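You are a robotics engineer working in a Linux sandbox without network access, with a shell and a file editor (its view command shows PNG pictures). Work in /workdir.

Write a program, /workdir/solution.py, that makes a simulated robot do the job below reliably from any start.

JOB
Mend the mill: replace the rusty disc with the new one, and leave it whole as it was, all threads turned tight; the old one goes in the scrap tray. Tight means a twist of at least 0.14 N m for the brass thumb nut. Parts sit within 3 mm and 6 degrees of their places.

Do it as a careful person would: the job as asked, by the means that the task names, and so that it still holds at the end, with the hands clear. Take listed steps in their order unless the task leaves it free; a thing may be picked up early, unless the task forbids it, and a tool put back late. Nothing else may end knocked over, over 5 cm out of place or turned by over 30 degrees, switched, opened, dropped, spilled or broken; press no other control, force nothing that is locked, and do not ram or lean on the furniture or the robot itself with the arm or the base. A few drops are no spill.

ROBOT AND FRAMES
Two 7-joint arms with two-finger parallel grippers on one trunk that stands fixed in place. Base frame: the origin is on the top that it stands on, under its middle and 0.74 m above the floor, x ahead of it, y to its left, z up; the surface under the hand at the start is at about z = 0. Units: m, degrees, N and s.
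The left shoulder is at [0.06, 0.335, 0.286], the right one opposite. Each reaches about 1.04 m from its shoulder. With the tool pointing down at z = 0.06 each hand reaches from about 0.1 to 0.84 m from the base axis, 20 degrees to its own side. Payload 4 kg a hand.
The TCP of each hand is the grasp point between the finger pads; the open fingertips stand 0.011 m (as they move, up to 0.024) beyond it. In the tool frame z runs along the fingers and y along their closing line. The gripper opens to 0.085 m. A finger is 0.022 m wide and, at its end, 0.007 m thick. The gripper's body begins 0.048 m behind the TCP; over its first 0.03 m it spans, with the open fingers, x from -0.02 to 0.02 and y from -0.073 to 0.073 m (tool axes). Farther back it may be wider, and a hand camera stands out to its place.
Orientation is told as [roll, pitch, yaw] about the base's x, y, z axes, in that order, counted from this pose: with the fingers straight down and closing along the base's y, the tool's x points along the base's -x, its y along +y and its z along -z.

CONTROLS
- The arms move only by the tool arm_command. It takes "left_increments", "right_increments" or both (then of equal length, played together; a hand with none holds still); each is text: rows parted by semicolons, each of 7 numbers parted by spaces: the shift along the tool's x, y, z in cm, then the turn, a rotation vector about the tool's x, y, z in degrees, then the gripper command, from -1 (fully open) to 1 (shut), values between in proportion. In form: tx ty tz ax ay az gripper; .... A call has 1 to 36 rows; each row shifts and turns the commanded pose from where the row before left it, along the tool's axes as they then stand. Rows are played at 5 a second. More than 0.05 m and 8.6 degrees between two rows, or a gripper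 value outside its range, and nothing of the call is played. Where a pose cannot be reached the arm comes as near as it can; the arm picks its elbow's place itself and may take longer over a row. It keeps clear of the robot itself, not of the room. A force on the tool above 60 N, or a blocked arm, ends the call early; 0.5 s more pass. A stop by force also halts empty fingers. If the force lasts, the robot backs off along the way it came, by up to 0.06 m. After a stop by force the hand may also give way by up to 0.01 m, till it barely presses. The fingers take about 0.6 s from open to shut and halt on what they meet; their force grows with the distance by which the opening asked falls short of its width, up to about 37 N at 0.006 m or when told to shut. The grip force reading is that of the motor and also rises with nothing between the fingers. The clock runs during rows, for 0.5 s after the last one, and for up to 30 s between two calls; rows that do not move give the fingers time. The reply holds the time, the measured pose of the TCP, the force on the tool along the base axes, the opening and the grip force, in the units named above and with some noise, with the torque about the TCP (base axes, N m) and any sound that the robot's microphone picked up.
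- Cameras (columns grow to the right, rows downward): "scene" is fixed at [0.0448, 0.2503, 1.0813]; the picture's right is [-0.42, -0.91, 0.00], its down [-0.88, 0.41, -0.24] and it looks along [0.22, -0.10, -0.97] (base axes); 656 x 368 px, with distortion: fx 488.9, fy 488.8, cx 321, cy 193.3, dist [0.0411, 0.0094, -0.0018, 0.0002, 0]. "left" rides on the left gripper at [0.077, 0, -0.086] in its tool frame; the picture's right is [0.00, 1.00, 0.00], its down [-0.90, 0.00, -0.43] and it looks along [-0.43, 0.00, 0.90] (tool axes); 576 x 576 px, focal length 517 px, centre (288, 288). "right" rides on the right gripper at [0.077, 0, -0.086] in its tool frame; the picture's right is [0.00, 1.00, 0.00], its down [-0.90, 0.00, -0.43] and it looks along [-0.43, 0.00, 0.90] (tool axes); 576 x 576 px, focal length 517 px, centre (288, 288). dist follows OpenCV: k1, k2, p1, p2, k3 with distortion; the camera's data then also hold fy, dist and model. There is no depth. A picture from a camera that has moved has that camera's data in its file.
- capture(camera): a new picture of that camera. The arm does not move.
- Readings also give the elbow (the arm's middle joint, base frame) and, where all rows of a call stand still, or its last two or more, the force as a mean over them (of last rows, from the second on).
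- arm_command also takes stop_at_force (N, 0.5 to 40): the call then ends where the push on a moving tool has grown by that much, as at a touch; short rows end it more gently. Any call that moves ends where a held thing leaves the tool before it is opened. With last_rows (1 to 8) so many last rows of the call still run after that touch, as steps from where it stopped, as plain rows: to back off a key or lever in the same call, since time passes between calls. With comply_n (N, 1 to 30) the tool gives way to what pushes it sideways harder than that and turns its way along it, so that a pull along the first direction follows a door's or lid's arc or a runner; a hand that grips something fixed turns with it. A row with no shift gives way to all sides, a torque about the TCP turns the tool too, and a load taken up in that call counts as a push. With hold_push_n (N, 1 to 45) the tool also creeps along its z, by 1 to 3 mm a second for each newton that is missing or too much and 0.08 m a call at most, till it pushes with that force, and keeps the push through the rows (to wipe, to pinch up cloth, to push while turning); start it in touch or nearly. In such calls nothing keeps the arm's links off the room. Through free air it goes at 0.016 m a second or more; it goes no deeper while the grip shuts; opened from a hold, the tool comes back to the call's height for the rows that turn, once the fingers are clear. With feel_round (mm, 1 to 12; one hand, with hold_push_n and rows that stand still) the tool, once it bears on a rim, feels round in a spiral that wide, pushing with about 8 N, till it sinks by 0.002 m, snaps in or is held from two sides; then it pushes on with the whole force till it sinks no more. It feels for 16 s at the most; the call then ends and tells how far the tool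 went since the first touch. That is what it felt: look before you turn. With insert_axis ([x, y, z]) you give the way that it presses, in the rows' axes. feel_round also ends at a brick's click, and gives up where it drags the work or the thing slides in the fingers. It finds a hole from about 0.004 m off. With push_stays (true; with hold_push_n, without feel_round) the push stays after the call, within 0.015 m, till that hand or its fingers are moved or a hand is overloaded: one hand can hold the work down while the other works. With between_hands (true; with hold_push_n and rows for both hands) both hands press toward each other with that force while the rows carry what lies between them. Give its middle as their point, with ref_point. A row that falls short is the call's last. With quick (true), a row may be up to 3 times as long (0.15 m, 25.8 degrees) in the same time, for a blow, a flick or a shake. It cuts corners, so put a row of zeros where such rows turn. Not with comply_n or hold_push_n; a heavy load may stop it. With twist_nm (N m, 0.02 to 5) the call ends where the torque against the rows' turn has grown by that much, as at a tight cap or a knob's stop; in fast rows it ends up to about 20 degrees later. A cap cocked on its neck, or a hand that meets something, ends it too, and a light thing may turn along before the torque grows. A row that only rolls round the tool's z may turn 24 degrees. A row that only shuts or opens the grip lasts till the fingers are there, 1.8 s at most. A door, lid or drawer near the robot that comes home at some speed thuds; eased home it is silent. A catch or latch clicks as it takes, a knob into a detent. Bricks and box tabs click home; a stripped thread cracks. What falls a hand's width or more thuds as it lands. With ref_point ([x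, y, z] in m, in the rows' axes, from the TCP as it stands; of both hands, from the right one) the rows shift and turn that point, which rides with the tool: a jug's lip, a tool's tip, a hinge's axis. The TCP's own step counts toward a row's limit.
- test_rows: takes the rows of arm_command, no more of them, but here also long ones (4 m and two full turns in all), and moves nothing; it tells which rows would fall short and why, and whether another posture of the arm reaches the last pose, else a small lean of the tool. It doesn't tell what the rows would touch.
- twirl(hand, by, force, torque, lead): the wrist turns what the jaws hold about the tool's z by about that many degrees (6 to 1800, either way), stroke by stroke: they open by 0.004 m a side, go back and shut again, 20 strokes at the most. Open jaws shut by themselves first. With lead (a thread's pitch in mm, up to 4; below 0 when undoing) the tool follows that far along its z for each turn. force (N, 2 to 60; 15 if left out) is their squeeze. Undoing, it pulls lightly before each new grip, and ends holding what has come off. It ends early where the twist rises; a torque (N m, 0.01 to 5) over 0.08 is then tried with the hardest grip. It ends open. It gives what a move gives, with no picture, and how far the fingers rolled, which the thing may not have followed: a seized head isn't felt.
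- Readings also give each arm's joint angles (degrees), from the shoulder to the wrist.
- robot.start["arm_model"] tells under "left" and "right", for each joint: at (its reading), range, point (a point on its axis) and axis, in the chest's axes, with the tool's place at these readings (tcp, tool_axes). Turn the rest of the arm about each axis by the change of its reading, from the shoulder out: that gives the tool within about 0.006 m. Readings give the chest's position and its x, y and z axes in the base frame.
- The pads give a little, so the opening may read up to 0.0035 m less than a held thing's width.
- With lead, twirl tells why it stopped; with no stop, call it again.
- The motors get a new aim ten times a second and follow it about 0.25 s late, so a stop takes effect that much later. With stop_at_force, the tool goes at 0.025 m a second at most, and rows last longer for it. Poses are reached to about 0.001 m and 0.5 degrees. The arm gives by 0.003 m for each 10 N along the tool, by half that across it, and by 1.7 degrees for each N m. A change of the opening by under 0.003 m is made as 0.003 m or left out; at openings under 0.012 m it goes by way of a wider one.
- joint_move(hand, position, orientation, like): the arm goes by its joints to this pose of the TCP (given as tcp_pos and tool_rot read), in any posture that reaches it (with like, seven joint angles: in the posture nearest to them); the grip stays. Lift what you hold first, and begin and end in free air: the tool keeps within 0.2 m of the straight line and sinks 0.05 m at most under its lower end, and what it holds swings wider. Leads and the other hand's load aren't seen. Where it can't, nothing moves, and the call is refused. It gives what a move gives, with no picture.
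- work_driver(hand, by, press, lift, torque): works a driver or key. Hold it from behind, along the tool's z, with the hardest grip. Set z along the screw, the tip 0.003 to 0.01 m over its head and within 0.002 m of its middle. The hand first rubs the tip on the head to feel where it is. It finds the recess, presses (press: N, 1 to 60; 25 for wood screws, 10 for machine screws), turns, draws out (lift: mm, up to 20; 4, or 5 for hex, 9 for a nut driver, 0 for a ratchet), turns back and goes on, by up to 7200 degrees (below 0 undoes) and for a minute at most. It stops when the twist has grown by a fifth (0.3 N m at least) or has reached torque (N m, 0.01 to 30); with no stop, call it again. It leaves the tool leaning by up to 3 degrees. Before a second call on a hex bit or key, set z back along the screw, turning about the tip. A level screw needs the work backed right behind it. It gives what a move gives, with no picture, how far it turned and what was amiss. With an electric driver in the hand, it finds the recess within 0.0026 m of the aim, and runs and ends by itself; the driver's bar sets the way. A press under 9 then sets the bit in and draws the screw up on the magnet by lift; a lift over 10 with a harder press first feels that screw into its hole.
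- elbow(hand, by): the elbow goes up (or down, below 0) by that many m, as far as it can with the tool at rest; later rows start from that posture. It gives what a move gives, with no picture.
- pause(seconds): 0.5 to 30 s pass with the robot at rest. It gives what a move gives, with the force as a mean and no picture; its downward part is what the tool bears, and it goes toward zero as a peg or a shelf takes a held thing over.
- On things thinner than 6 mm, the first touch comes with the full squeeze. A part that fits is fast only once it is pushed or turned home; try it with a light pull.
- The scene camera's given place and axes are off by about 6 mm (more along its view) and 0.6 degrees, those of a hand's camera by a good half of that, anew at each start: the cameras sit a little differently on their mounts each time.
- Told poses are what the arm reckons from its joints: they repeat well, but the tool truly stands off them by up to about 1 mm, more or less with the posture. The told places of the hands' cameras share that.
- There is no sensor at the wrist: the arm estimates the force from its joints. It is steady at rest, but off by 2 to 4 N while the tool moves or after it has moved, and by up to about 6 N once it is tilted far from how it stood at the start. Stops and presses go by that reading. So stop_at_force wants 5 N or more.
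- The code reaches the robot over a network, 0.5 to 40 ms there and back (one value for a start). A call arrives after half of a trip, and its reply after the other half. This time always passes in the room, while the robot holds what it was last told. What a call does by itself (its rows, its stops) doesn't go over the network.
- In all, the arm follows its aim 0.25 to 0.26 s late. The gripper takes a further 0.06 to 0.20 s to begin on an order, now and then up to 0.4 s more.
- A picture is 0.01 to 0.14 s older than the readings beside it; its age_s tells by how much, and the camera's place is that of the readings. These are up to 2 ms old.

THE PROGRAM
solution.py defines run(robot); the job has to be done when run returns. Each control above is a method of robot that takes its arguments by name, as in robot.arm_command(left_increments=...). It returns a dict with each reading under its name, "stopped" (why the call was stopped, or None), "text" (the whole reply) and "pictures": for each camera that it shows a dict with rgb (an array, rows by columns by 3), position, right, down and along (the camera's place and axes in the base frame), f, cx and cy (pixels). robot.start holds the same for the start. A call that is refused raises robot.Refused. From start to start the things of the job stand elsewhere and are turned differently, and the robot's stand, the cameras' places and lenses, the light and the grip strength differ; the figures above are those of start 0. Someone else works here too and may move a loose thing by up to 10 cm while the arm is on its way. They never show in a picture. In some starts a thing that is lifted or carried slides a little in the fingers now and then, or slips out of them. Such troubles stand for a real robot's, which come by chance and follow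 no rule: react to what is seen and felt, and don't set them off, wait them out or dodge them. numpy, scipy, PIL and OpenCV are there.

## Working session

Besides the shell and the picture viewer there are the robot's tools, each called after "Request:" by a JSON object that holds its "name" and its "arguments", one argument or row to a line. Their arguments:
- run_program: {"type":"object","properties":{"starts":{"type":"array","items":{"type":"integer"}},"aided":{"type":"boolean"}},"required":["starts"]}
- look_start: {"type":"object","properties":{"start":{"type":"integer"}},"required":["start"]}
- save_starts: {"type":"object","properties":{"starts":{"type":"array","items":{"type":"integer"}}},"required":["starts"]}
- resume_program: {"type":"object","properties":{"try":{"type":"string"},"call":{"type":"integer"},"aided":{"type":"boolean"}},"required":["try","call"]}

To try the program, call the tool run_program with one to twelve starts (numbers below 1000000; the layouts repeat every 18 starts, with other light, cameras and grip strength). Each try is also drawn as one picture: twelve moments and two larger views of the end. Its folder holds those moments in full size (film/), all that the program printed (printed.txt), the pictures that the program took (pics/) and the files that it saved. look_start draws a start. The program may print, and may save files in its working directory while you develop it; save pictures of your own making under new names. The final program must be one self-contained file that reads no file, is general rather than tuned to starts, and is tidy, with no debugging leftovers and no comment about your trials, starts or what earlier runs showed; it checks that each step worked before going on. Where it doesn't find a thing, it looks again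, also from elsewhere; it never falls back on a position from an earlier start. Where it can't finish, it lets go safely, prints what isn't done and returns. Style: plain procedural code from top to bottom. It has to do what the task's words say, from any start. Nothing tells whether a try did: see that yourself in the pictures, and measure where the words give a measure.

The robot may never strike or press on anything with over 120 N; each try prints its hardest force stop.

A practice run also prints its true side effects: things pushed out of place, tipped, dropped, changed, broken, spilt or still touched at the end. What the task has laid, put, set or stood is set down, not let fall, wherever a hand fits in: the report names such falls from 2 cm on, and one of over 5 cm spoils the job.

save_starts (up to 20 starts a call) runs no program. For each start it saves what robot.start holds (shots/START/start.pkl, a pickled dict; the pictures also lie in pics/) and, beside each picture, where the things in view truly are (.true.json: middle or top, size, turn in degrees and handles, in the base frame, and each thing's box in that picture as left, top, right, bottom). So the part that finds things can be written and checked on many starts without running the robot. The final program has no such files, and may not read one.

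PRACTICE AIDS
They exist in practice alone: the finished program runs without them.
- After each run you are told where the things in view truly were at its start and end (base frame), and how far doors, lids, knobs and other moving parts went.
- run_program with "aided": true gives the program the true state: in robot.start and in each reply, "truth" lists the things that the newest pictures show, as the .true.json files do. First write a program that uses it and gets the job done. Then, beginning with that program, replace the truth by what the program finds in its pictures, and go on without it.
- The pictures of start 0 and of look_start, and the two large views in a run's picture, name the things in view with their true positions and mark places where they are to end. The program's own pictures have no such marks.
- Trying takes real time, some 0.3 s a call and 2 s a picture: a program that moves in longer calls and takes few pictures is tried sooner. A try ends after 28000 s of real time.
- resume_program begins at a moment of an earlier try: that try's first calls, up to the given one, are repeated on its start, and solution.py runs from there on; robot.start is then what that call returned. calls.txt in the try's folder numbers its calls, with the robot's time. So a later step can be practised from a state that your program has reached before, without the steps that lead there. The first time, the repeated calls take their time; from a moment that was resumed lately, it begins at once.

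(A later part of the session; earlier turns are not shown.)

```bash
cd /workdir; cat w/s2.py
```

```text
# ---------------------------------------------------------------- arms

DOWN = pose_of(turn=(0, 180, 0))
SIDE = {'left': 1, 'right': -1}
OPEN, WIDE = 0.042, 0.085
UPPER_ARM, FOREARM, WRIST_TO_TCP = 0.42, 0.314, 0.31

# The round piece by which a part is gripped: its width, the height of the grip point on
# the part's axis, and how far the fingertips reach past that point.
HOLDS = {'nut': (0.030, 0.0113, 0.006), 'crank': (0.0254, 0.042, 0.0107),
         'old disc': (0.0176, 0.04, 0.0137), 'new disc': (0.0176, 0.04, 0.0137)}


def opening_of(hand):
    return STATE['reply'][f'{hand}_grip_width']


def tool_pose(hand):
    turn = Rotation.from_euler('xyz', STATE['reply'][f'{hand}_tool_rot'], degrees=True)
    return pose_of(STATE['reply'][f'{hand}_tcp_pos'], turn.as_rotvec(degrees=True)) @ DOWN


def load_of(hand):
    """The name of the part in this hand, if there is one."""
    return STATE['load']['name'] if STATE['load'].get('hand') == hand else None


def wrist_of(hand, tools):
    """From the shoulder to the wrist."""
    return tools[..., :3, 3] - WRIST_TO_TCP * tools[..., :3, 2] - STATE['shoulder'][hand]


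def yaw_of(tools):
    return np.degrees(np.arctan2(-tools[..., 1, 0] - tools[..., 0, 1], tools[..., 1, 1] - tools[..., 0, 0]))


def roll_of(hand, tools):
    """About how far the wrist is rolled from the middle of its range."""
    return wrapped(yaw_of(tools) - heading(wrist_of(hand, tools)) + 180)


def pointing_down(hand, position, roll):
    yaw = heading(position - STATE['shoulder'][hand]) - 180 + roll
    return pose_of(position, yaw * UP) @ DOWN


def way(hand, goals, pace, swing=8.4):
    """Poses on straight lines from the hand's aim through the goals, within the wrist's range of roll."""
    stops = np.array([STATE['aim'][hand], *goals])
    rolls = roll_of(hand, stops)
    rolls[0] = wrapped(rolls[0], -SIDE[hand] * STATE['reply'][f'{hand}_joint angles'][6])
    yaws = heading(wrist_of(hand, stops)) - 180 + rolls
    leaning = pose_of(turn=np.outer(-yaws, UP)) @ stops @ DOWN
    leans = Rotation.from_matrix(leaning[:, :3, :3]).as_rotvec(degrees=True)
    marks = np.column_stack([stops[:, :3, 3], np.outer(yaws, UP), leans])
    steps = []
    for a, b in zip(marks, marks[1:]):
        length, yaw, lean = np.linalg.norm((b - a).reshape(3, 3), axis=1)
        steps += list(np.linspace(a, b, int(max(length / pace, (yaw + lean) / swing)) + 2)[1:])
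    position, yaw, lean = np.hsplit(np.array(steps), 3)
    return pose_of(position, yaw) @ pose_of(turn=lean) @ DOWN


def rows_for(hand, poses):
    """The rows that lead through the poses, and the aim that they end at."""
    aim, rows = STATE['aim'][hand], []
    for pose in poses:
        step = np.linalg.inv(aim) @ pose
        shift = np.round(100 * step[:3, 3], 2)
        turn = np.round(Rotation.from_matrix(step[:3, :3]).as_rotvec(degrees=True), 1)
        aim = aim @ pose_of(shift / 100, turn)
        rows.append(' '.join(f'{v:.3f}' for v in (*shift, *turn, 1 - 2 * STATE['jaws'][hand] / WIDE)))
    return rows, aim


def in_reach(hand, goals):
    rows = rows_for(hand, way(hand, goals, 0.2, 40))[0]
    try:
        return 'every row is in reach' in STATE['robot'].test_rows(**{f'{hand}_increments': ';'.join(rows)})['text']
    except STATE['robot'].Refused:
        return False


def play(hand, poses, **guard):
    """Moves through the poses and tells whether nothing stopped the hand. Notices a lost load."""
    for first in range(0, len(poses), 36):
        rows, aim = rows_for(hand, poses[first:first + 36])
        STATE['reply'] = STATE['robot'].arm_command(**{f'{hand}_increments': ';'.join(rows)}, **guard)
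        stopped = STATE['reply']['stopped']
        STATE['aim'][hand] = tool_pose(hand) if stopped else aim
        name = load_of(hand)
        if name:
            STATE['at'][name] = tool_pose(hand) @ STATE['load']['held']
            if opening_of(hand) < HOLDS[name][0] - 0.005 or 'left the tool' in (stopped or ''):
                STATE['load'] = {}
                raise Trouble(f'the {name} slipped out of the fingers')
        if stopped:
            return False
    return True


def set_jaws(hand, opening):
    if opening != STATE['jaws'][hand]:
        STATE['jaws'][hand] = opening
        play(hand, [STATE['aim'][hand]])


def move(hand, goal, pace=0.03, **guard):
    """Moves straight to the goal and comes to rest there; tells whether nothing stopped the hand."""
    return play(hand, [*way(hand, [goal], pace), goal], **guard)


def arrive(hand, goal, pace=0.03, within=0.003, **guard):
    """Moves straight to the goal and makes sure that the tool is there."""
    unhindered = move(hand, goal, pace, **guard)
    for _ in range(3):
        miss = tool_pose(hand)[:3, 3] - goal[:3, 3]
        askew = Rotation.from_matrix(tool_pose(hand)[:3, :3].T @ goal[:3, :3]).magnitude()
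        if not unhindered or np.linalg.norm(miss) > 0.012 or np.degrees(askew) > 6:
            STATE['aim'][hand] = tool_pose(hand)
            raise Trouble(f'the {hand} hand was held up on its way')
        if np.linalg.norm(miss) < within:
            return
        STATE['aim'][hand] = nudged(STATE['aim'][hand], 0.7 * miss)
        unhindered = move(hand, goal)


def creep(hand, goal, within=0.003):
    """Goes to the goal slowly enough to stop at a touch."""
    arrive(hand, goal, 0.005, within, stop_at_force=10)


def raised(pose, level):
    return nudged(pose, UP * max(0.0, level - pose[2, 3]))


def backed_off(tools, distance):
    return tools @ pose_of([0, 0, -distance])


def obstacles(without=None):
    """Points on the surfaces of all things whose place is known."""
    return np.vstack([np.zeros((1, 3))] + [outward(pose, SHAPES[name]["skin"]) for name, pose in STATE["at"].items()
                      if name != without])


def cross_over(hand, goal):
    """Takes the hand to, or over, the goal, passing above everything on the way."""
    poses = np.array([STATE['aim'][hand], *way(hand, [goal], 0.03)])
    body = box_corners(hand_boxes(opening_of(hand))).reshape(-1, 3) + [0, 0, 0.018]
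    name = load_of(hand)
    if name:
        body = np.vstack([body, outward(STATE['load']['held'], SHAPES[name]['skin'])])
    hang = (poses[:, 2, 3] - outward(poses, body)[..., 2].min(1)).max()
    points = obstacles(without=name)
    swath = 0.14 + 0.2 * np.linalg.norm(poses[:, :2, 2], axis=1).max()
    near = cKDTree(poses[:, :2, 3]).query(points[:, :2])[0] < swath
    level = points[near, 2].max(initial=0.05) + 0.012 + hang
    if STATE['aim'][hand][2, 3] < level - 0.002:
        creep(hand, raised(STATE['aim'][hand], level))
    arrive(hand, raised(goal, level), 0.025)


def park(hand, work):
    """Takes a hand up and out to its own side, clear of the work place."""
    spots = [STATE['shoulder'][hand] * [1, 1, 0] + 0.28 * towards(SIDE[hand] * angle) + 0.33 * UP
             for angle in range(0, 91, 15)]
    spot = next((s for s in spots if np.linalg.norm(s[:2] - work[:2, 3]) > 0.3), spots[-1])
    cross_over(hand, pointing_down(hand, spot, 0))


def make_room(hand, work):
    """Gets the other hand out of this one's way."""
    other = 'left' if hand == 'right' else 'right'
    if STATE['working'] != hand or apart(STATE['aim'][other], work) < 0.28:
        park(other, work)
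    STATE['working'] = hand


# ---------------------------------------------------------------- choosing how to grip

NO_GO = 1000.0


def excess(value, limit, unit):
    return (np.maximum(value - limit, 0) / unit) ** 2


def strain(hand, tools):
    """How awkward each tool pose is for the arm; NO_GO and more where it is out of reach."""
    wrist = wrist_of(hand, tools)
    span = np.linalg.norm(wrist, axis=-1, keepdims=True)
    along = wrist / span
    rise = UP - along * along[..., 2:]
    rise /= np.linalg.norm(rise, axis=-1, keepdims=True) + 1e-9
    ahead = np.clip((span ** 2 + FOREARM ** 2 - UPPER_ARM ** 2) / (2 * span * FOREARM), -1, 1)
    forearm = ahead * along - np.sqrt(1 - ahead ** 2) * rise
    bend = np.degrees(np.arccos(np.clip((forearm * tools[..., :3, 2]).sum(-1), -1, 1)))
    span, roll, lean = span[..., 0], abs(roll_of(hand, tools)), 180 - tilt_of(tools)
    beyond = (span < 0.248) | (span > 0.728) | (roll > 165) | (bend > 115) | (lean > 66)
    return (excess(0.33, span, 0.06) + excess(span, 0.66, 0.04) + excess(roll, 110, 30) + roll / 400
            + excess(bend, 95, 12) + excess(lean, 0, 30) + NO_GO * beyond)


def crowding(tools, points):
    """How near the open hand comes to the points and the table on its way in; NO_GO where it touches."""
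    boxes = hand_boxes(OPEN)
    boxes[-2:] += np.array([[-0.005], [0.005]])
    gaps = outward(tools, box_corners(boxes).reshape(-1, 3))[..., 2].min(1)
    points = points[cKDTree(tools[:, :3, 3]).query(points)[0] < 0.2]
    for first in range(0, len(tools) if len(points) else 0, 200):
        some = slice(first, first + 200)
        x, y, z = np.moveaxis(inward(tools[some], points).astype(np.float32), -1, 0)
        for low, high in boxes.astype(np.float32):
            gap = np.max([low[0] - x, x - high[0], low[1] - y, y - high[1], z - high[2]], axis=0)
            gaps[some] = np.minimum(gaps[some], gap.min(1))
    return excess(0.005, gaps, 0.0015) + NO_GO * (gaps < 0.001)


def grips_of(name):
    """Tool poses in a part's frame that hold it by its round piece, and how unsure each one is."""
    _, height, bite = HOLDS[name]
    spins = np.arange(-180, 180, 15) if name == 'crank' else [0]
    leans = np.arange(-180, 180, 7.5) if name == 'nut' else np.arange(-90, 91, 7.5)
    spin, lean, aside, short = (a.ravel() for a in np.meshgrid(spins, leans, [0, -0.004, 0.004], [0, 0.003]))
    shift = np.column_stack([aside, 0 * aside, bite - short - fingertip(OPEN)])
    grips = (pose_of(height * UP, np.outer(spin, UP)) @ pose_of(turn=np.outer(lean, [0, 1, 0]))
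             @ DOWN @ pose_of(shift))
    return grips, abs(spin) / 60 + np.minimum(abs(lean) / 12, 2.5) + abs(aside) / 0.004 + short / 0.002


def twins(name, pose):
    """The poses in which a part looks the same as in this one."""
    return pose @ pose_of(turn=np.outer([0] if name == 'crank' else np.arange(0, 360, 15), UP))


def places(name, base):
    """The poses in which a part can be set down on a base or on the table, and how unwelcome each is."""
    if base != 'table':
        yaws = [STATE['crank yaw']] if (name, base) == ('crank', 'mill') else np.arange(0, 360, 15)
        return STATE['at'][base] @ pose_of(SEATS[name][base] * UP, np.outer(yaws, UP)), np.zeros(len(yaws))
    skin, spots = SHAPES[name]['skin'], bare_spots()
    room = cKDTree(obstacles(without=name)[:, :2]).query(spots[:, :2])[0]
    spots = spots[room > np.linalg.norm(skin[:, :2], axis=1).max() + 0.055]
    if not len(spots):
        raise Trouble('there is no free place on the table')
    distance = np.linalg.norm(spots[:, :2] - STATE['at'][name][:2, 3], axis=1)
    tilts = [0, 90, -90, 180] if name == 'nut' else [0]
    spot, yaw, tilt = (a.ravel() for a in np.meshgrid(np.argsort(distance)[:24:3], np.arange(0, 360, 30), tilts))
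    poses = pose_of(spots[spot], np.outer(yaw, UP)) @ pose_of(turn=np.outer(tilt, [0, 1, 0]))
    poses[:, 2, 3] -= outward(poses, skin)[..., 2].min(1)
    return poses, distance[spot] / 0.1 + abs(tilt) / 2


def easiest(hand, poses, dislike, grips, points):
    """For each grip the pose of the part that suits the hand best, and what that costs."""
    tools = poses[None] @ grips[:, None]
    costs = strain(hand, tools) + dislike + NO_GO * (strain(hand, backed_off(tools, 0.08)) >= NO_GO)
    order = np.argsort(costs, axis=1)[:, :48]
    rows = np.arange(len(grips))[:, None]
    tools, costs = tools[rows, order], costs[rows, order]
    if (costs < NO_GO).any():
        costs[costs < NO_GO] += crowding(tools[costs < NO_GO], points)
    return poses[order[rows[:, 0], costs.argmin(1)]], costs.min(1)


def plan_move(name, base):
    """Chooses a hand and a grip that get the part to the base, or else to a stop on the way there."""
    stops = {'rest' if name == 'crank' else 'table': 20.0, base: 0.0}
    plans = []
    for hand in SIDE:
        grips, doubts = grips_of(name)
        starts, costs = easiest(hand, twins(name, STATE['at'][name]), 0.0, grips, obstacles())
        able = costs < NO_GO
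        starts, grips, costs = starts[able], grips[able], (costs + doubts)[able]
        for stop, detour in stops.items() if able.any() else ():
            ends, more = easiest(hand, *places(name, stop), grips, obstacles(without=name))
            total = costs + more + detour + 0.5 * (hand != STATE['working'])
            plans += [(total[i], hand, stop, starts[i], ends[i], grips[i]) for i in np.argsort(total)[:12]]
    for total, hand, stop, start, end, grip in sorted(plans, key=lambda plan: plan[0]):
        if total < NO_GO:
            make_room(hand, start)
            first, last = start @ grip, end @ grip
            if in_reach(hand, [raised(first, 0.18), first, raised(first, 0.18), raised(last, 0.18), last]):
                STATE['at'][name] = start
                return hand, grip, stop
    raise Trouble(f'the fingers cannot get at the {name}')
```

```bash
cd /workdir; cat w/s3.py
```

```text
# ---------------------------------------------------------------- finding things

# How high a part's origin lies when it sits on a base. The nut's is where its thread begins.
SEATS = {'nut': {'mill': 0.114}, 'crank': {'mill': 0.055, 'rest': 0.015},
         'old disc': {'mill': 0.05, 'tray': 0.004}, 'new disc': {'mill': 0.05}}
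NUT_TIGHT = 0.107
TABLE_GRID = np.array([(x, y, 0) for y in np.arange(-0.6, 0.7, 0.01) for x in np.arange(0.06, 0.9, 0.01)]
                      ).reshape(130, -1, 3)
FOUND = 0.55


def look(camera):
    """A new view. A part in that hand is measured anew and then masked like the fingers."""
    view = make_view(camera, STATE['robot'].capture(camera=camera)['pictures'][camera])
    name = load_of(camera)
    if name:
        measure_load(view, name)
        blank_out(view, outward(STATE['at'][name], SHAPES[name]['skin']))
    return view


def measure_load(view, name):
    """Finds how the part lies in the fingers; it can slide and pivot only in the plane of the pads."""
    tool, held = tool_pose(view['camera']), STATE['load']['held']
    views = [dict(view, told=np.linalg.inv(tool) @ view['told'], maps={})]
    slack = np.array([0.002, 0.0005, 0.002, 1, 4, 3 if name == 'crank' else 0.3])
    fits = [refine(views, name, held, slack, (10, 6, 4, 3, 2))]
    if fits[0][1] < 0.7:
        jitter = RANDOM.normal(size=(4000, 6)) * slack * [2, 1, 2, 1, 3, 2]
        grip_point = pose_of(HOLDS[name][1] * UP)
        trials = nudged(held @ grip_point, jitter[:, :3], jitter[:, 3:]) @ np.linalg.inv(grip_point)
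        pose, quality = search(views, name, trials, slack)
        fits.append((pose, quality - 0.08))
    pose, quality = max(fits, key=lambda fit: fit[1])
    if quality > 0.4:
        STATE['load']['held'] = pose
    STATE['at'][name] = tool @ STATE['load']['held']


def note_bare_table(view):
    pixels = project(view, TABLE_GRID)
    tint = sample(cv2.blur(view['tint'], (5, 5)), pixels)
    STATE['bare'] |= (abs(tint) < 0.1).all(-1) & (sample(view['free'], pixels) > 0.9)


def bare_spots():
    """Places with bare table seen all round them."""
    return TABLE_GRID[cv2.blur(np.float32(STATE['bare']), (9, 9), borderType=cv2.BORDER_CONSTANT) > 0.95]


def seat_of(name):
    """What a thing sits on properly, if anything."""
    pose = STATE['at'][name]
    for base, height in SEATS.get(name, {}).items():
        below = height - NUT_TIGHT if name == 'nut' else 0
        if (base in STATE['at'] and apart(pose, STATE['at'][base]) < (0.025 if base == 'tray' else 0.005)
                and -0.003 - below < pose[2, 3] - height < 0.003 and tilt_of(pose) < 7):
            return base
    return 'table' if abs(pose[2, 3]) < 0.003 and tilt_of(pose) < 5 else None


def slack_on(name, seat):
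    """How far a thing can be off its expected pose on that seat (m, degrees)."""
    yaw = 5 if name in ('crank', 'rest', 'tray') else 0
    if seat in ('table', 'tray'):
        return [0.005, 0.005, 0, 0, 0, yaw]
    if seat and name == 'crank':
        return [0.002, 0.002, 0.001, 2, 2, yaw]
    if seat:
        return [0.0003, 0.0003, 0.003 if name == 'nut' else 0.0003, 0, 0, 0]
    return [0.003, 0.003, 0.003, 4, 4, 4]


def remember(name, pose):
    """Notes a thing's pose; what sits on it goes along."""
    for part in [p for p in SEATS if p in STATE['at'] and seat_of(p) == name]:
        STATE['at'][part] = pose @ np.linalg.inv(STATE['at'][name]) @ STATE['at'][part]
    STATE['at'][name] = pose


def track(view, name, least=0.45):
    """Measures a thing where it is expected and tells whether it is there."""
    expected, slack = STATE['at'][name], np.array(slack_on(name, seat_of(name)))
    pose, quality = refine([view], name, expected, slack)
    if quality < 0.7:
        jitter = RANDOM.normal(size=(600, 6)) * slack
        other, better = search([view], name, nudged(expected, jitter[:, :3], jitter[:, 3:]), slack)
        if better > quality + 0.08:
            pose, quality = other, better
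    there = quality > least and colour_match(view, name, pose[None])[0] > 0.3
    if there:
        remember(name, pose)
    return there


def expect(view, name, least=0.45):
    if not track(view, name, least):
        STATE['sure'].discard(name)
        raise Trouble(f'the {name} is not where it was')


def grid_round(middle, reach, step, heights=(0.0,)):
    line = np.arange(-reach, reach, step)
    return np.stack(np.meshgrid(middle[0] + line, middle[1] + line, heights), -1).reshape(-1, 3)


def fallen_poses(views, name, middle, reach):
    """Trial poses, turned any way, that put a part where the views show its colour."""
    colour, anchors = next(iter(SHAPES[name]['colours'].items()))
    step = max(SHAPES[name]['grain'], reach / 70)
    points = grid_round(middle, reach, step, np.arange(0.003, 0.15, step)).reshape(-1, 1, 3)
    shows, sees = np.zeros((2, len(points)))
    for view in views:
        for some in np.array_split(np.arange(len(points)), len(points) // 30000 + 1):
            pixels = project(view, points[some])
            shows[some] += sample(coarse_maps(view, name, 1)[1][colour], pixels)[:, 0]
            sees[some] += sample(view['free'], pixels)[:, 0]
    points = points[shows > np.maximum(0.6 * sees, 0.5 * len(views)), 0]
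    if not len(points):
        return np.zeros((0, 4, 4))
    count = 120000
    turns = Rotation.from_quat(RANDOM.normal(size=(count, 4))).as_rotvec(degrees=True)
    turns[::2, :2] *= 0.2
    poses = pose_of(RANDOM.choice(points, count), turns) @ pose_of(-RANDOM.choice(anchors, count))
    lowest = (poses[:, 2, :3] @ SHAPES[name]['skin'][::7].T).min(1) + poses[:, 2, 3]
    in_mill = np.linalg.norm(poses[:, :2, 3] - STATE['at']['mill'][:2, 3], axis=1) < 0.15
    return poses[(lowest > -0.006) & ((lowest < 0.02) | in_mill)]


def find(views, name, middle, reach):
    """The best fit of a thing near a place: on one of its seats, standing on the table or fallen."""
    spots = grid_round(middle, reach, SHAPES[name]['grain'])
    turned = slack_on(name, 'table')[5] > 0
    trials = {'table': pose_of(spots, np.outer(RANDOM.uniform(0, 360 * turned, len(spots)), UP))}
    for base, height in SEATS.get(name, {}).items():
        if base in STATE['at'] and base != 'tray':
            yaw, sink = (a.ravel() for a in np.meshgrid(np.arange(0, 360 * turned + 1, 3),
                                                        [0, 0.003, 0.007] if name == 'nut' else [0]))
            trials[base] = STATE['at'][base] @ pose_of(np.outer(height - sink, UP), np.outer(yaw, UP))
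    fits = [search(views, name, poses, slack_on(name, seat)) for seat, poses in trials.items()]
    if name in SEATS and 'mill' in STATE['at'] and max(fit[1] for fit in fits) < 0.75:
        poses = fallen_poses(views, name, middle, reach)
        if len(poses):
            pose, quality = search(views, name, poses, [0.005, 0.005, 0.005, 12, 12, 12])
            fits.append((pose, quality - 0.06))
    return max(fits, key=lambda fit: fit[1])


def viewpoint(hand, spot, distance, roll):
    """A pose from which the hand's camera looks down on a spot, leaning only if it is far away."""
    down = pointing_down(hand, spot * [1, 1, 0], roll)
    axis = towards(heading(spot - STATE['shoulder'][hand]) - 90)
    tools = backed_off(nudged(down, turn=np.outer(np.arange(0, 50, 5), axis)), distance)
    return tools[strain(hand, tools).argmin()]


def nearest_hand(spot):
    costs = {hand: np.linalg.norm((spot - STATE['shoulder'][hand])[:2]) + 0.35 * (hand != STATE['working'])
             + strain(hand, viewpoint(hand, spot, 0.22, 0)) for hand in SIDE}
    return STATE['load'].get('hand') or min(costs, key=costs.get)


def look_round(hand, spot, distance):
    """Three views of a spot from different sides."""
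    make_room(hand, pose_of(spot))
    if not load_of(hand):
        set_jaws(hand, WIDE)
    views = []
    for roll in np.array([110, 0, -110]) * (1 if roll_of(hand, STATE['aim'][hand]) > 0 else -1):
        cross_over(hand, viewpoint(hand, spot, distance, roll))
        views.append(look(hand))
        note_bare_table(views[-1])
    return views


def overviews():
    """Ever more views of the whole table: the fixed camera's, then those of each hand."""
    view = look('scene')
    note_bare_table(view)
    yield [view]
    for x, y in ((0.33, 0.3), (0.33, -0.1), (0.6, -0.1), (0.25, -0.35)):
        spot = np.array([x, y, 0])
        yield look_round(nearest_hand(spot), spot, 0.36)


def glimpse(views, name):
    """Notes about where a thing is, if one of the views shows it."""
    pose, quality = max((find([view], name, (0.5, 0.05), 0.6) for view in views), key=lambda fit: fit[1])
    if quality > FOUND:
        remember(name, pose)
    return quality > FOUND


def examine_mill(hand):
    """Measures the mill's axis by its rim and its yaw by its handle; the first time also the camera."""
    spot = STATE['at']['mill'][:3, 3]
    views = look_round(hand, spot, 0.23)
    if hand not in STATE['calibrated']:
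        if not calibrate(views, pose_of(grid_round(spot, 0.12, 0.006, np.arange(-0.012, 0.013, 0.004)))):
            return False
        STATE['calibrated'].add(hand)
    pose, quality = find(views, 'mill', spot, 0.15)
    if quality > FOUND:
        trials = nudged(pose, turn=np.outer(np.arange(0, 360, 2), UP))
        pose, quality = search(views, 'handle', trials, [0, 0, 0, 0, 0, 5])
    if quality > 0.3:
        remember('mill', pose)
    return quality > 0.3


def ready(hand):
    if hand not in STATE['calibrated'] and not examine_mill(hand):
        raise Trouble(f'the {hand} hand cannot make out the mill')


def examine(name):
    """Looks for a thing from close by, round the place where it was last."""
    for _ in range(3):
        spot = STATE['at'][name][:3, 3].copy()
        hand = nearest_hand(spot)
        if name == 'mill':
            found = examine_mill(hand)
        else:
            ready(hand)
            pose, quality = find(look_round(hand, spot, 0.16 + min(spot[2], 0.07)), name, spot, 0.15)
            found = quality > 0.4
            if found:
                remember(name, pose)
        if not found or apart(STATE['at'][name], pose_of(spot)) < 0.04:
            break
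    return found


def locate(name):
    """Makes sure where a thing is: where it was last, else wherever it shows."""
    if name not in STATE['sure']:
        if not examine(name) and not any(glimpse(views, name) and examine(name) for views in overviews()):
            raise Stuck(f'the {name} was not found')
        STATE['sure'].add(name)


def survey():
    """Finds everything that the job needs before anything is touched."""
    wanted = ['mill', 'new disc', 'tray', 'rest']
    for views in overviews():
        wanted = [name for name in wanted if not glimpse(views, name)]
        if not wanted:
            break
    else:
        raise Stuck(f'the {wanted[0]} was not found')
    locate('mill')
    mill, hand = STATE['at']['mill'], STATE['working']
    cross_over(hand, viewpoint(hand, mill[:3, 3], 0.21, 0))
    trials = mill @ pose_of(SEATS['crank']['mill'] * UP, np.outer(np.arange(0, 360, 2), UP))
    crank, quality = search([look(hand)], 'crank', trials, slack_on('crank', 'mill'))
    if quality < 0.4:
        raise Trouble('the crank was not found on the mill')
    STATE['crank yaw'] = wrapped(heading(crank[:3, 0]) - heading(mill[:3, 0]))
    STATE['at'].update({'crank': crank, 'nut': nudged(mill, NUT_TIGHT * UP),
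                        'old disc': nudged(mill, SEATS['old disc']['mill'] * UP)})
    STATE['sure'].update(['nut', 'crank', 'old disc'])


# ---------------------------------------------------------------- handling parts

PITCH = 0.00125
HALF_STROKE = 122
TCP_OVER_NUT = 0.029


def reach_for(hand, name, grip):
    """Brings the open fingers round a part, looking at it on the way and once they are there."""
    ready(hand)
    make_room(hand, STATE['at'][name])
    cross_over(hand, backed_off(STATE['at'][name] @ grip, 0.08))
    set_jaws(hand, OPEN)
    creep(hand, backed_off(STATE['at'][name] @ grip, 0.08))
    view = look(hand)
    if seat_of(name) in ('mill', 'rest'):
        expect(view, seat_of(name))
    expect(view, name, 0.25)
    creep(hand, STATE['at'][name] @ grip, 0.0015)
    expect(look(hand), name, 0.25)
    creep(hand, STATE['at'][name] @ grip, 0.0015)


def take_hold(hand, name):
    set_jaws(hand, HOLDS[name][0] - 0.01)
    if abs(opening_of(hand) - HOLDS[name][0] + 0.001) > 0.004:
        raise Trouble(f'the fingers did not get a proper hold of the {name}')
    STATE['load'] = {'hand': hand, 'name': name, 'held': np.linalg.inv(tool_pose(hand)) @ STATE['at'][name]}


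def let_go(hand):
    STATE['load'] = {}
    set_jaws(hand, OPEN)


def over_nut(hand, roll, rise=0.0):
    """The tool's pose for turning the nut on the spindle."""
    position = STATE['at']['mill'][:3, 3] + (STATE['at']['nut'][2, 3] + TCP_OVER_NUT + rise) * UP
    return pointing_down(hand, position, roll)


def reach_for_nut(roll):
    hand = min(SIDE, key=lambda hand: strain(hand, over_nut(hand, 0)))
    reach_for(hand, 'nut', np.linalg.inv(STATE['at']['nut']) @ over_nut(hand, roll))
    return hand


def watch_nut(hand):
    """Measures anew where the mill stands and how high the nut is on its thread."""
    view = look(hand)
    expect(view, 'mill')
    STATE['at']['nut'] = nudged(STATE['at']['mill'], STATE['at']['nut'][2, 3] * UP)
    expect(view, 'nut', 0.25)
    return STATE['at']['nut'][2, 3]


def unscrew():
    """Turns the nut off the spindle, stroke by stroke. Returns the hand that then holds it."""
    hand = reach_for_nut(-HALF_STROKE)
    for stroke in range(16):
        height = watch_nut(hand)
        arrive(hand, over_nut(hand, -HALF_STROKE), within=0.0015)
        rise = PITCH * 2 * HALF_STROKE / 360
        near_end = height + rise > SEATS['nut']['mill'] - 0.002 or stroke > 8
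        turned = over_nut(hand, HALF_STROKE - 50, rise)
        pulled, lifted = (over_nut(hand, HALF_STROKE, rise + pull) for pull in (0.0018, 0.009))
        back = over_nut(hand, HALF_STROKE, rise)
        pressed = [over_nut(hand, turn - HALF_STROKE, -0.003) for turn in (0, 30)]
        take_hold(hand, 'nut')
        # Pressing down keeps the mill from turning along while the nut is broken loose.
        stops = (pressed if stroke == 0 else []) + ([turned, pulled, back] if near_end else [back])
        if not play(hand, way(hand, stops, 0.001)):
            raise Trouble('the nut does not turn')
        if near_end and move(hand, lifted, 0.001, stop_at_force=6) and track(look(hand), 'mill'):
            return hand
        move(hand, back, 0.002)
        let_go(hand)
        STATE['at']['nut'] = nudged(STATE['at']['mill'], min(height + rise, SEATS['nut']['mill']) * UP)
        arrive(hand, over_nut(hand, -HALF_STROKE))
    raise Trouble('the nut does not come off')


def pick_up(name, base):
    """Takes a part in a grip that suits where it goes next. Returns that base, or a stop on the way."""
    if name == 'nut' and seat_of('nut') == 'mill':
        unscrew()
        return base
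    hand, grip, stop = plan_move(name, base)
    reach_for(hand, name, grip)
    take_hold(hand, name)
    return stop


def set_down(base):
    """Sets the part in the hand down on a base, lets go of it and backs off."""
    hand, name = STATE['load']['hand'], STATE['load']['name']
    top = 0.0 if base == 'table' else SHAPES[base]['skin'][:, 2].max()

    def best_place():
        grip = np.linalg.inv(STATE['load']['held'])
        poses, costs = easiest(hand, *places(name, base), grip[None], obstacles(without=name))
        if costs[0] >= NO_GO:
            raise Trouble(f'the {name} cannot be set on the {base} in this grip')
        return poses[0]

    def tool_for(pose):
        return pose @ np.linalg.inv(STATE['load']['held'])

    cross_over(hand, STATE['aim'][hand])
    look(hand)
    place = best_place()
    make_room(hand, place)
    cross_over(hand, tool_for(place))
    for attempt in range(5):
        view = look(hand)
        if base != 'table':
            before = STATE['at'][base]
            expect(view, base)
            place = STATE['at'][base] @ np.linalg.inv(before) @ place
        aside = towards(120 * attempt) * (0.0012 if attempt > 1 else 0)
        entry = nudged(place, aside + (max(top - place[2, 3], 0) + 0.005) * UP)
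        creep(hand, tool_for(entry), 0.0009)
        move(hand, tool_for(nudged(place, aside - 0.004 * UP)), 0.003, stop_at_force=6)
        if STATE['at'][name][2, 3] - place[2, 3] < 0.0022:
            break
        cross_over(hand, tool_for(place))
    else:
        raise Trouble(f'the {name} does not go onto the {base}')
    let_go(hand)
    STATE['at'][name] = place
    creep(hand, backed_off(STATE['aim'][hand], 0.08))
    view = look(hand)
    if base == 'mill':
        expect(view, 'mill')
    if not track(view, name):
        STATE['sure'].discard(name)


def recover(name, trouble):
    """After a mishap: gets the hand empty and clear, and distrusts what may have moved."""
    print(f'Trying again: {trouble}.')
    hand = STATE['working']
    if load_of(hand):
        return
    STATE['sure'] -= {name, 'mill'}
    set_jaws(hand, OPEN)
    move(hand, backed_off(STATE['aim'][hand], 0.06), 0.005, stop_at_force=10)


def bring(name, base):
    """Moves a part onto a base or the table, and sees that it sits there."""
    for _ in range(10):
        try:
            for thing in ('mill', base):
                if thing != 'table':
                    locate(thing)
            stop = base
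            if not STATE['load']:
                locate(name)
                stop = pick_up(name, base)
            set_down(stop)
            locate(name)
            if seat_of(name) == base:
                return
        except Trouble as trouble:
            recover(name, trouble)
    raise Stuck(f'the {name} could not be put on the {base}')


def twirl(hand, by, torque):
    """Turns the nut down; tells whether it came up against that torque."""
    STATE['reply'] = STATE['robot'].twirl(hand=hand, by=by, lead=PITCH / MM, torque=torque)
    STATE['aim'][hand], STATE['jaws'][hand] = tool_pose(hand), opening_of(hand)
    return 'rose to the torque' in (STATE['reply']['stopped'] or '')


def tighten():
    """Runs the nut down its thread and turns it tight."""
    hand = reach_for_nut(60)
    for _ in range(12):
        tight = twirl(hand, 360, 0.2)
        set_jaws(hand, OPEN)
        down = watch_nut(hand) < NUT_TIGHT + 0.0015
        arrive(hand, over_nut(hand, 60), within=0.0015)
        if tight and down and twirl(hand, 30, 0.25):
            set_jaws(hand, OPEN)
            creep(hand, backed_off(STATE['aim'][hand], 0.08))
            return
    raise Trouble('the nut does not get tight')


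# ---------------------------------------------------------------- the job

def begin(robot):
    start = robot.start
    STATE.update({'robot': robot, 'reply': start, 'at': {}, 'sure': set(), 'load': {}, 'working': None,
                  'calibrated': set(), 'table tint': {}, 'bare': np.zeros(TABLE_GRID.shape[:2], bool),
                  'mount': {camera: np.eye(4) for camera in ('scene', *SIDE)}})
    STATE['aim'] = {hand: tool_pose(hand) for hand in SIDE}
    STATE['jaws'] = {hand: min(opening_of(hand), WIDE) for hand in SIDE}
    STATE['shoulder'] = {hand: np.add(start['chest position'], start['arm_model'][hand]['point'][1])
                         for hand in SIDE}


def run(robot):
    begin(robot)
    try:
        survey()
        bring('nut', 'table')
        bring('crank', 'rest')
        bring('old disc', 'tray')
        bring('new disc', 'mill')
        STATE['sure'].discard('mill')
        bring('crank', 'mill')
        bring('nut', 'mill')
        tighten()
        park(STATE['working'], STATE['at']['mill'])
        print('The mill is mended.')
    except (Trouble, Stuck) as trouble:
        print(f'Not finished: {trouble}.')
```

```bash
cd /workdir; cat w/dbg.py; cat w/build.sh; cat w/off.py; ls runs; cat w/lay.py
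```

```text
# ======================= practice logging (not part of the solution)
import time as _time, traceback as _tb
_T = {}; _NAMES = {'food mill bowl': 'mill', 'new disc': 'new disc', 'mill crank': 'crank', 'brass thumb nut': 'nut', 'rusty disc': 'old disc', 'scrap tray': 'tray', 'crank rest': 'rest'}
_D = {'depth': 0, 'n': 0, 'robot': None}
def _f(p):
    if isinstance(p, np.ndarray) and p.shape == (4, 4): return '(%.1f %.1f %.1f y%.1f t%.1f)' % (*(p[:3, 3] * 1000), heading(p[:3, 0]), tilt_of(p))
    if isinstance(p, np.ndarray): return str(np.round(p, 3)) if p.size < 7 else 'arr%s' % (p.shape,)
    if isinstance(p, dict): return 'view'
    if isinstance(p, (list, tuple)): return '[' + ' '.join(_f(q) for q in p[:7]) + ']'
    if isinstance(p, (float, np.floating)): return '%.3g' % p
    return str(p)
def _log(*a): print('%6.1f' % STATE.get('reply', {}).get('t', 0), '  ' * _D['depth'] + ' '.join(str(x) for x in a), flush=True)
def _tr(name):
    t = _T.get(name)
    return '' if not t else 'TRUE c(%.0f %.0f %.0f) y%s t%s z%s' % (*(np.array(t['centre']) * 1000), t['yaw'], t['tilt'], t['foot_top_z'])
def _wrap(fn, enter=False, after=None):
    g = globals()[fn]
    def w(*a, **k):
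        if enter: _log('>', fn, _f(a), k or '')
        _D['depth'] += enter; t0 = _time.process_time()
        try: r = g(*a, **k)
        finally: _D['depth'] -= enter
        dt = _time.process_time() - t0
        if not enter or r is not None: _log('<' if enter else '-', fn, '' if enter else _f(a), '=', _f(r), after(*a) if after else '', '%.1fs' % dt if dt > 1.5 else '')
        return r
    globals()[fn] = w
class _Robot:
    def __init__(s, r): s.r = r; s.start = r.start; s.Refused = r.Refused
    def __getattr__(s, n):
        def call(**k):
            if n == 'arm_command' and 'hook' in _D: _D['hook'](s.r, k)
            r = getattr(s.r, n)(**k); _D['n'] += 1
            for t in r.get('truth', []):
                if 'centre' in t and t['name'] in _NAMES: _T[_NAMES[t['name']]] = t
            if n == 'capture': _log('[%d] picture' % _D['n'], k['camera'])
            elif n == 'test_rows':
                if 'every row' not in r['text']: _log('[%d] test_rows' % _D['n'], r['text'][:300].replace('\n', ' | '))
            else:
                h = k.get('hand') or [x for x in SIDE if x + '_increments' in k][0]
                ex = [l[:110] for l in r['text'].split('\n') if not l.startswith(('left_', 'right_', 'chest', 't:')) and 'joints allow' not in l and not l.startswith('truth')]
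                print('%6.1f' % r['t'], '  ' * _D['depth'] + '[%d]' % _D['n'], n[:5], h[0], len(k.get(h + '_increments', '').split(';')), {a: b for a, b in k.items() if 'incr' not in a and a != 'hand'} or '', np.round(np.array(r[h + '_tcp_pos']) * 1000, 1).tolist(), r[h + '_tool_rot'], 'F', r[h + '_contact_force'], 'w', r[h + '_grip_width'], 'q', [int(q) for q in r[h + '_joint angles']], ex or '', flush=True)
            return r
        return call
for _n in ('survey', 'bring', 'locate', 'examine', 'examine_mill', 'pick_up', 'unscrew', 'reach_for', 'set_down', 'tighten', 'plan_move', 'park', 'recover', 'glimpse'): _wrap(_n, True)
_wrap('find', after=lambda v, n, *a: _tr(n))
_wrap('calibrate', after=lambda v, m: '%s %s' % (np.round(STATE['mount'][v[0]['camera']][:3, 3] * 1000, 2), np.round(Rotation.from_matrix(STATE['mount'][v[0]['camera']][:3, :3]).as_rotvec(degrees=True), 2)))
_refine, _search = refine, search
def refine(v, n, *a):
    r = _refine(v, n, *a); _D['q'] = _D.get('q', []) + ['%.2f' % r[1]]; return r
def search(v, n, *a):
    q = _D.get('q', []); r = _search(v, n, *a); _D['q'] = q + ['s%.2f' % r[1]]
    if n == 'handle': _log('handle', _f(r), _tr('mill'))
    return r
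def _qs(): return 'q ' + ' '.join(_D.get('q', []))
for _n, _a in (('track', lambda v, n, *a: _f(STATE['at'][n]) + ' ' + _qs() + ' ' + _tr(n)), ('measure_load', lambda v, n: _f(STATE['at'][n]) + ' held' + _f(STATE['load']['held']) + ' ' + _qs() + ' ' + _tr(n))):
    def _mk(g):
        def w(*a):
            _D['q'] = []; return g(*a)
        return w
    globals()[_n] = _mk(globals()[_n]); _wrap(_n, after=_a)
_run = run
def run(robot):
    try: _run(_Robot(robot))
    except Exception: print(_tb.format_exc())
#!/bin/bash
# build.sh [extra files...] : solution.py = program + extras
cd /workdir; cat w/s1.py w/s2.py w/s3.py "$@" > solution.py; python3 -c "import ast;ast.parse(open('solution.py').read())" && python3 -c "exec(open('solution.py').read())" && wc -l solution.py
"""offline harness"""
import sys,json,glob,time,os
sys.path.insert(0,'/workdir/w'); import vis
exec(open('/workdir/w/s1.py').read())
CUR={}
def opening_of(h): return CUR['w']
def tool_pose(h): return CUR['tool']
def reset():
    STATE['table tint']={}; STATE['mount']={c:np.eye(4) for c in ('scene','left','right')}
reset()
def V(f,w=0.085):
    c=vis.load(f); cam=f.replace('.png','').split('_')[-1]
    if cam!='scene':
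        A=np.column_stack([c['right'],c['down'],c['along']]); M=np.array([[0,1,0],[-0.903,0,-0.4296],[-0.4296,0,0.903]]).T
        T=np.eye(4); T[:3,:3]=Rotation.from_matrix(A@M.T).as_matrix(); T[:3,3]=c['position']-T[:3,:3]@[0.077,0,-0.086]
        CUR.update(w=w,tool=T)
    v=make_view(cam,c); v['name']=f; v['tool']=CUR.get('tool'); return v
def overlay(v,things,mask=True):
    im=np.clip(v['image'],0,255).astype(np.uint8).copy()
    if mask: im[v['free']<0.5,2]=np.maximum(im[v['free']<0.5,2],110)
    for name,pose in things:
        if pose is None: continue
        _,px,n,shown,_=(a[0] for a in outline(v,name,pose[None])); o,f=edge_offsets(v,px,n,1.5)
        for u,g in zip(px[shown],(f&(abs(o)<0.9))[shown]): cv2.circle(im,(int(round(u[0])),int(round(u[1]))),1,(0,255,0) if g else (255,0,255),-1)
    return im
def fmt(p): return 'None' if p is None else '(%.1f %.1f %.1f yaw %.1f tilt %.1f)'%(*(p[:3,3]*1000),heading(p[:3,0]),tilt_of(p))
def truth_of(s):
    T={}
    for c in ('scene','left','right'):
        for t in json.load(open(f'/workdir/shots/{s}/pics/000_{c}.true.json'))['things']:
            if 'centre' in t: T[t['name']]=t
    return T
002_start0
003_start0
004_start0
005_start0
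006_start0
007_start0
008_start0
009_start0
010_start0
011_start0
012_start0
013_start1
013_start10
013_start11
013_start12
013_start13
013_start2
013_start3
013_start5
013_start6
013_start7
013_start8
013_start9
014_start0
015_start0
exec(open('/workdir/w/off.py').read())
for s in range(18):
    T=truth_of(s); o='%2d'%s
    for n in ('rusty disc','new disc','scrap tray','crank rest','leaflet'):
        o+=' | '+(('%.3f %.3f y%d'%(*T[n]['centre'][:2],T[n]['yaw'])) if n in T else '-')
    print(o)
print(truth_of(0)['leaflet'])
```

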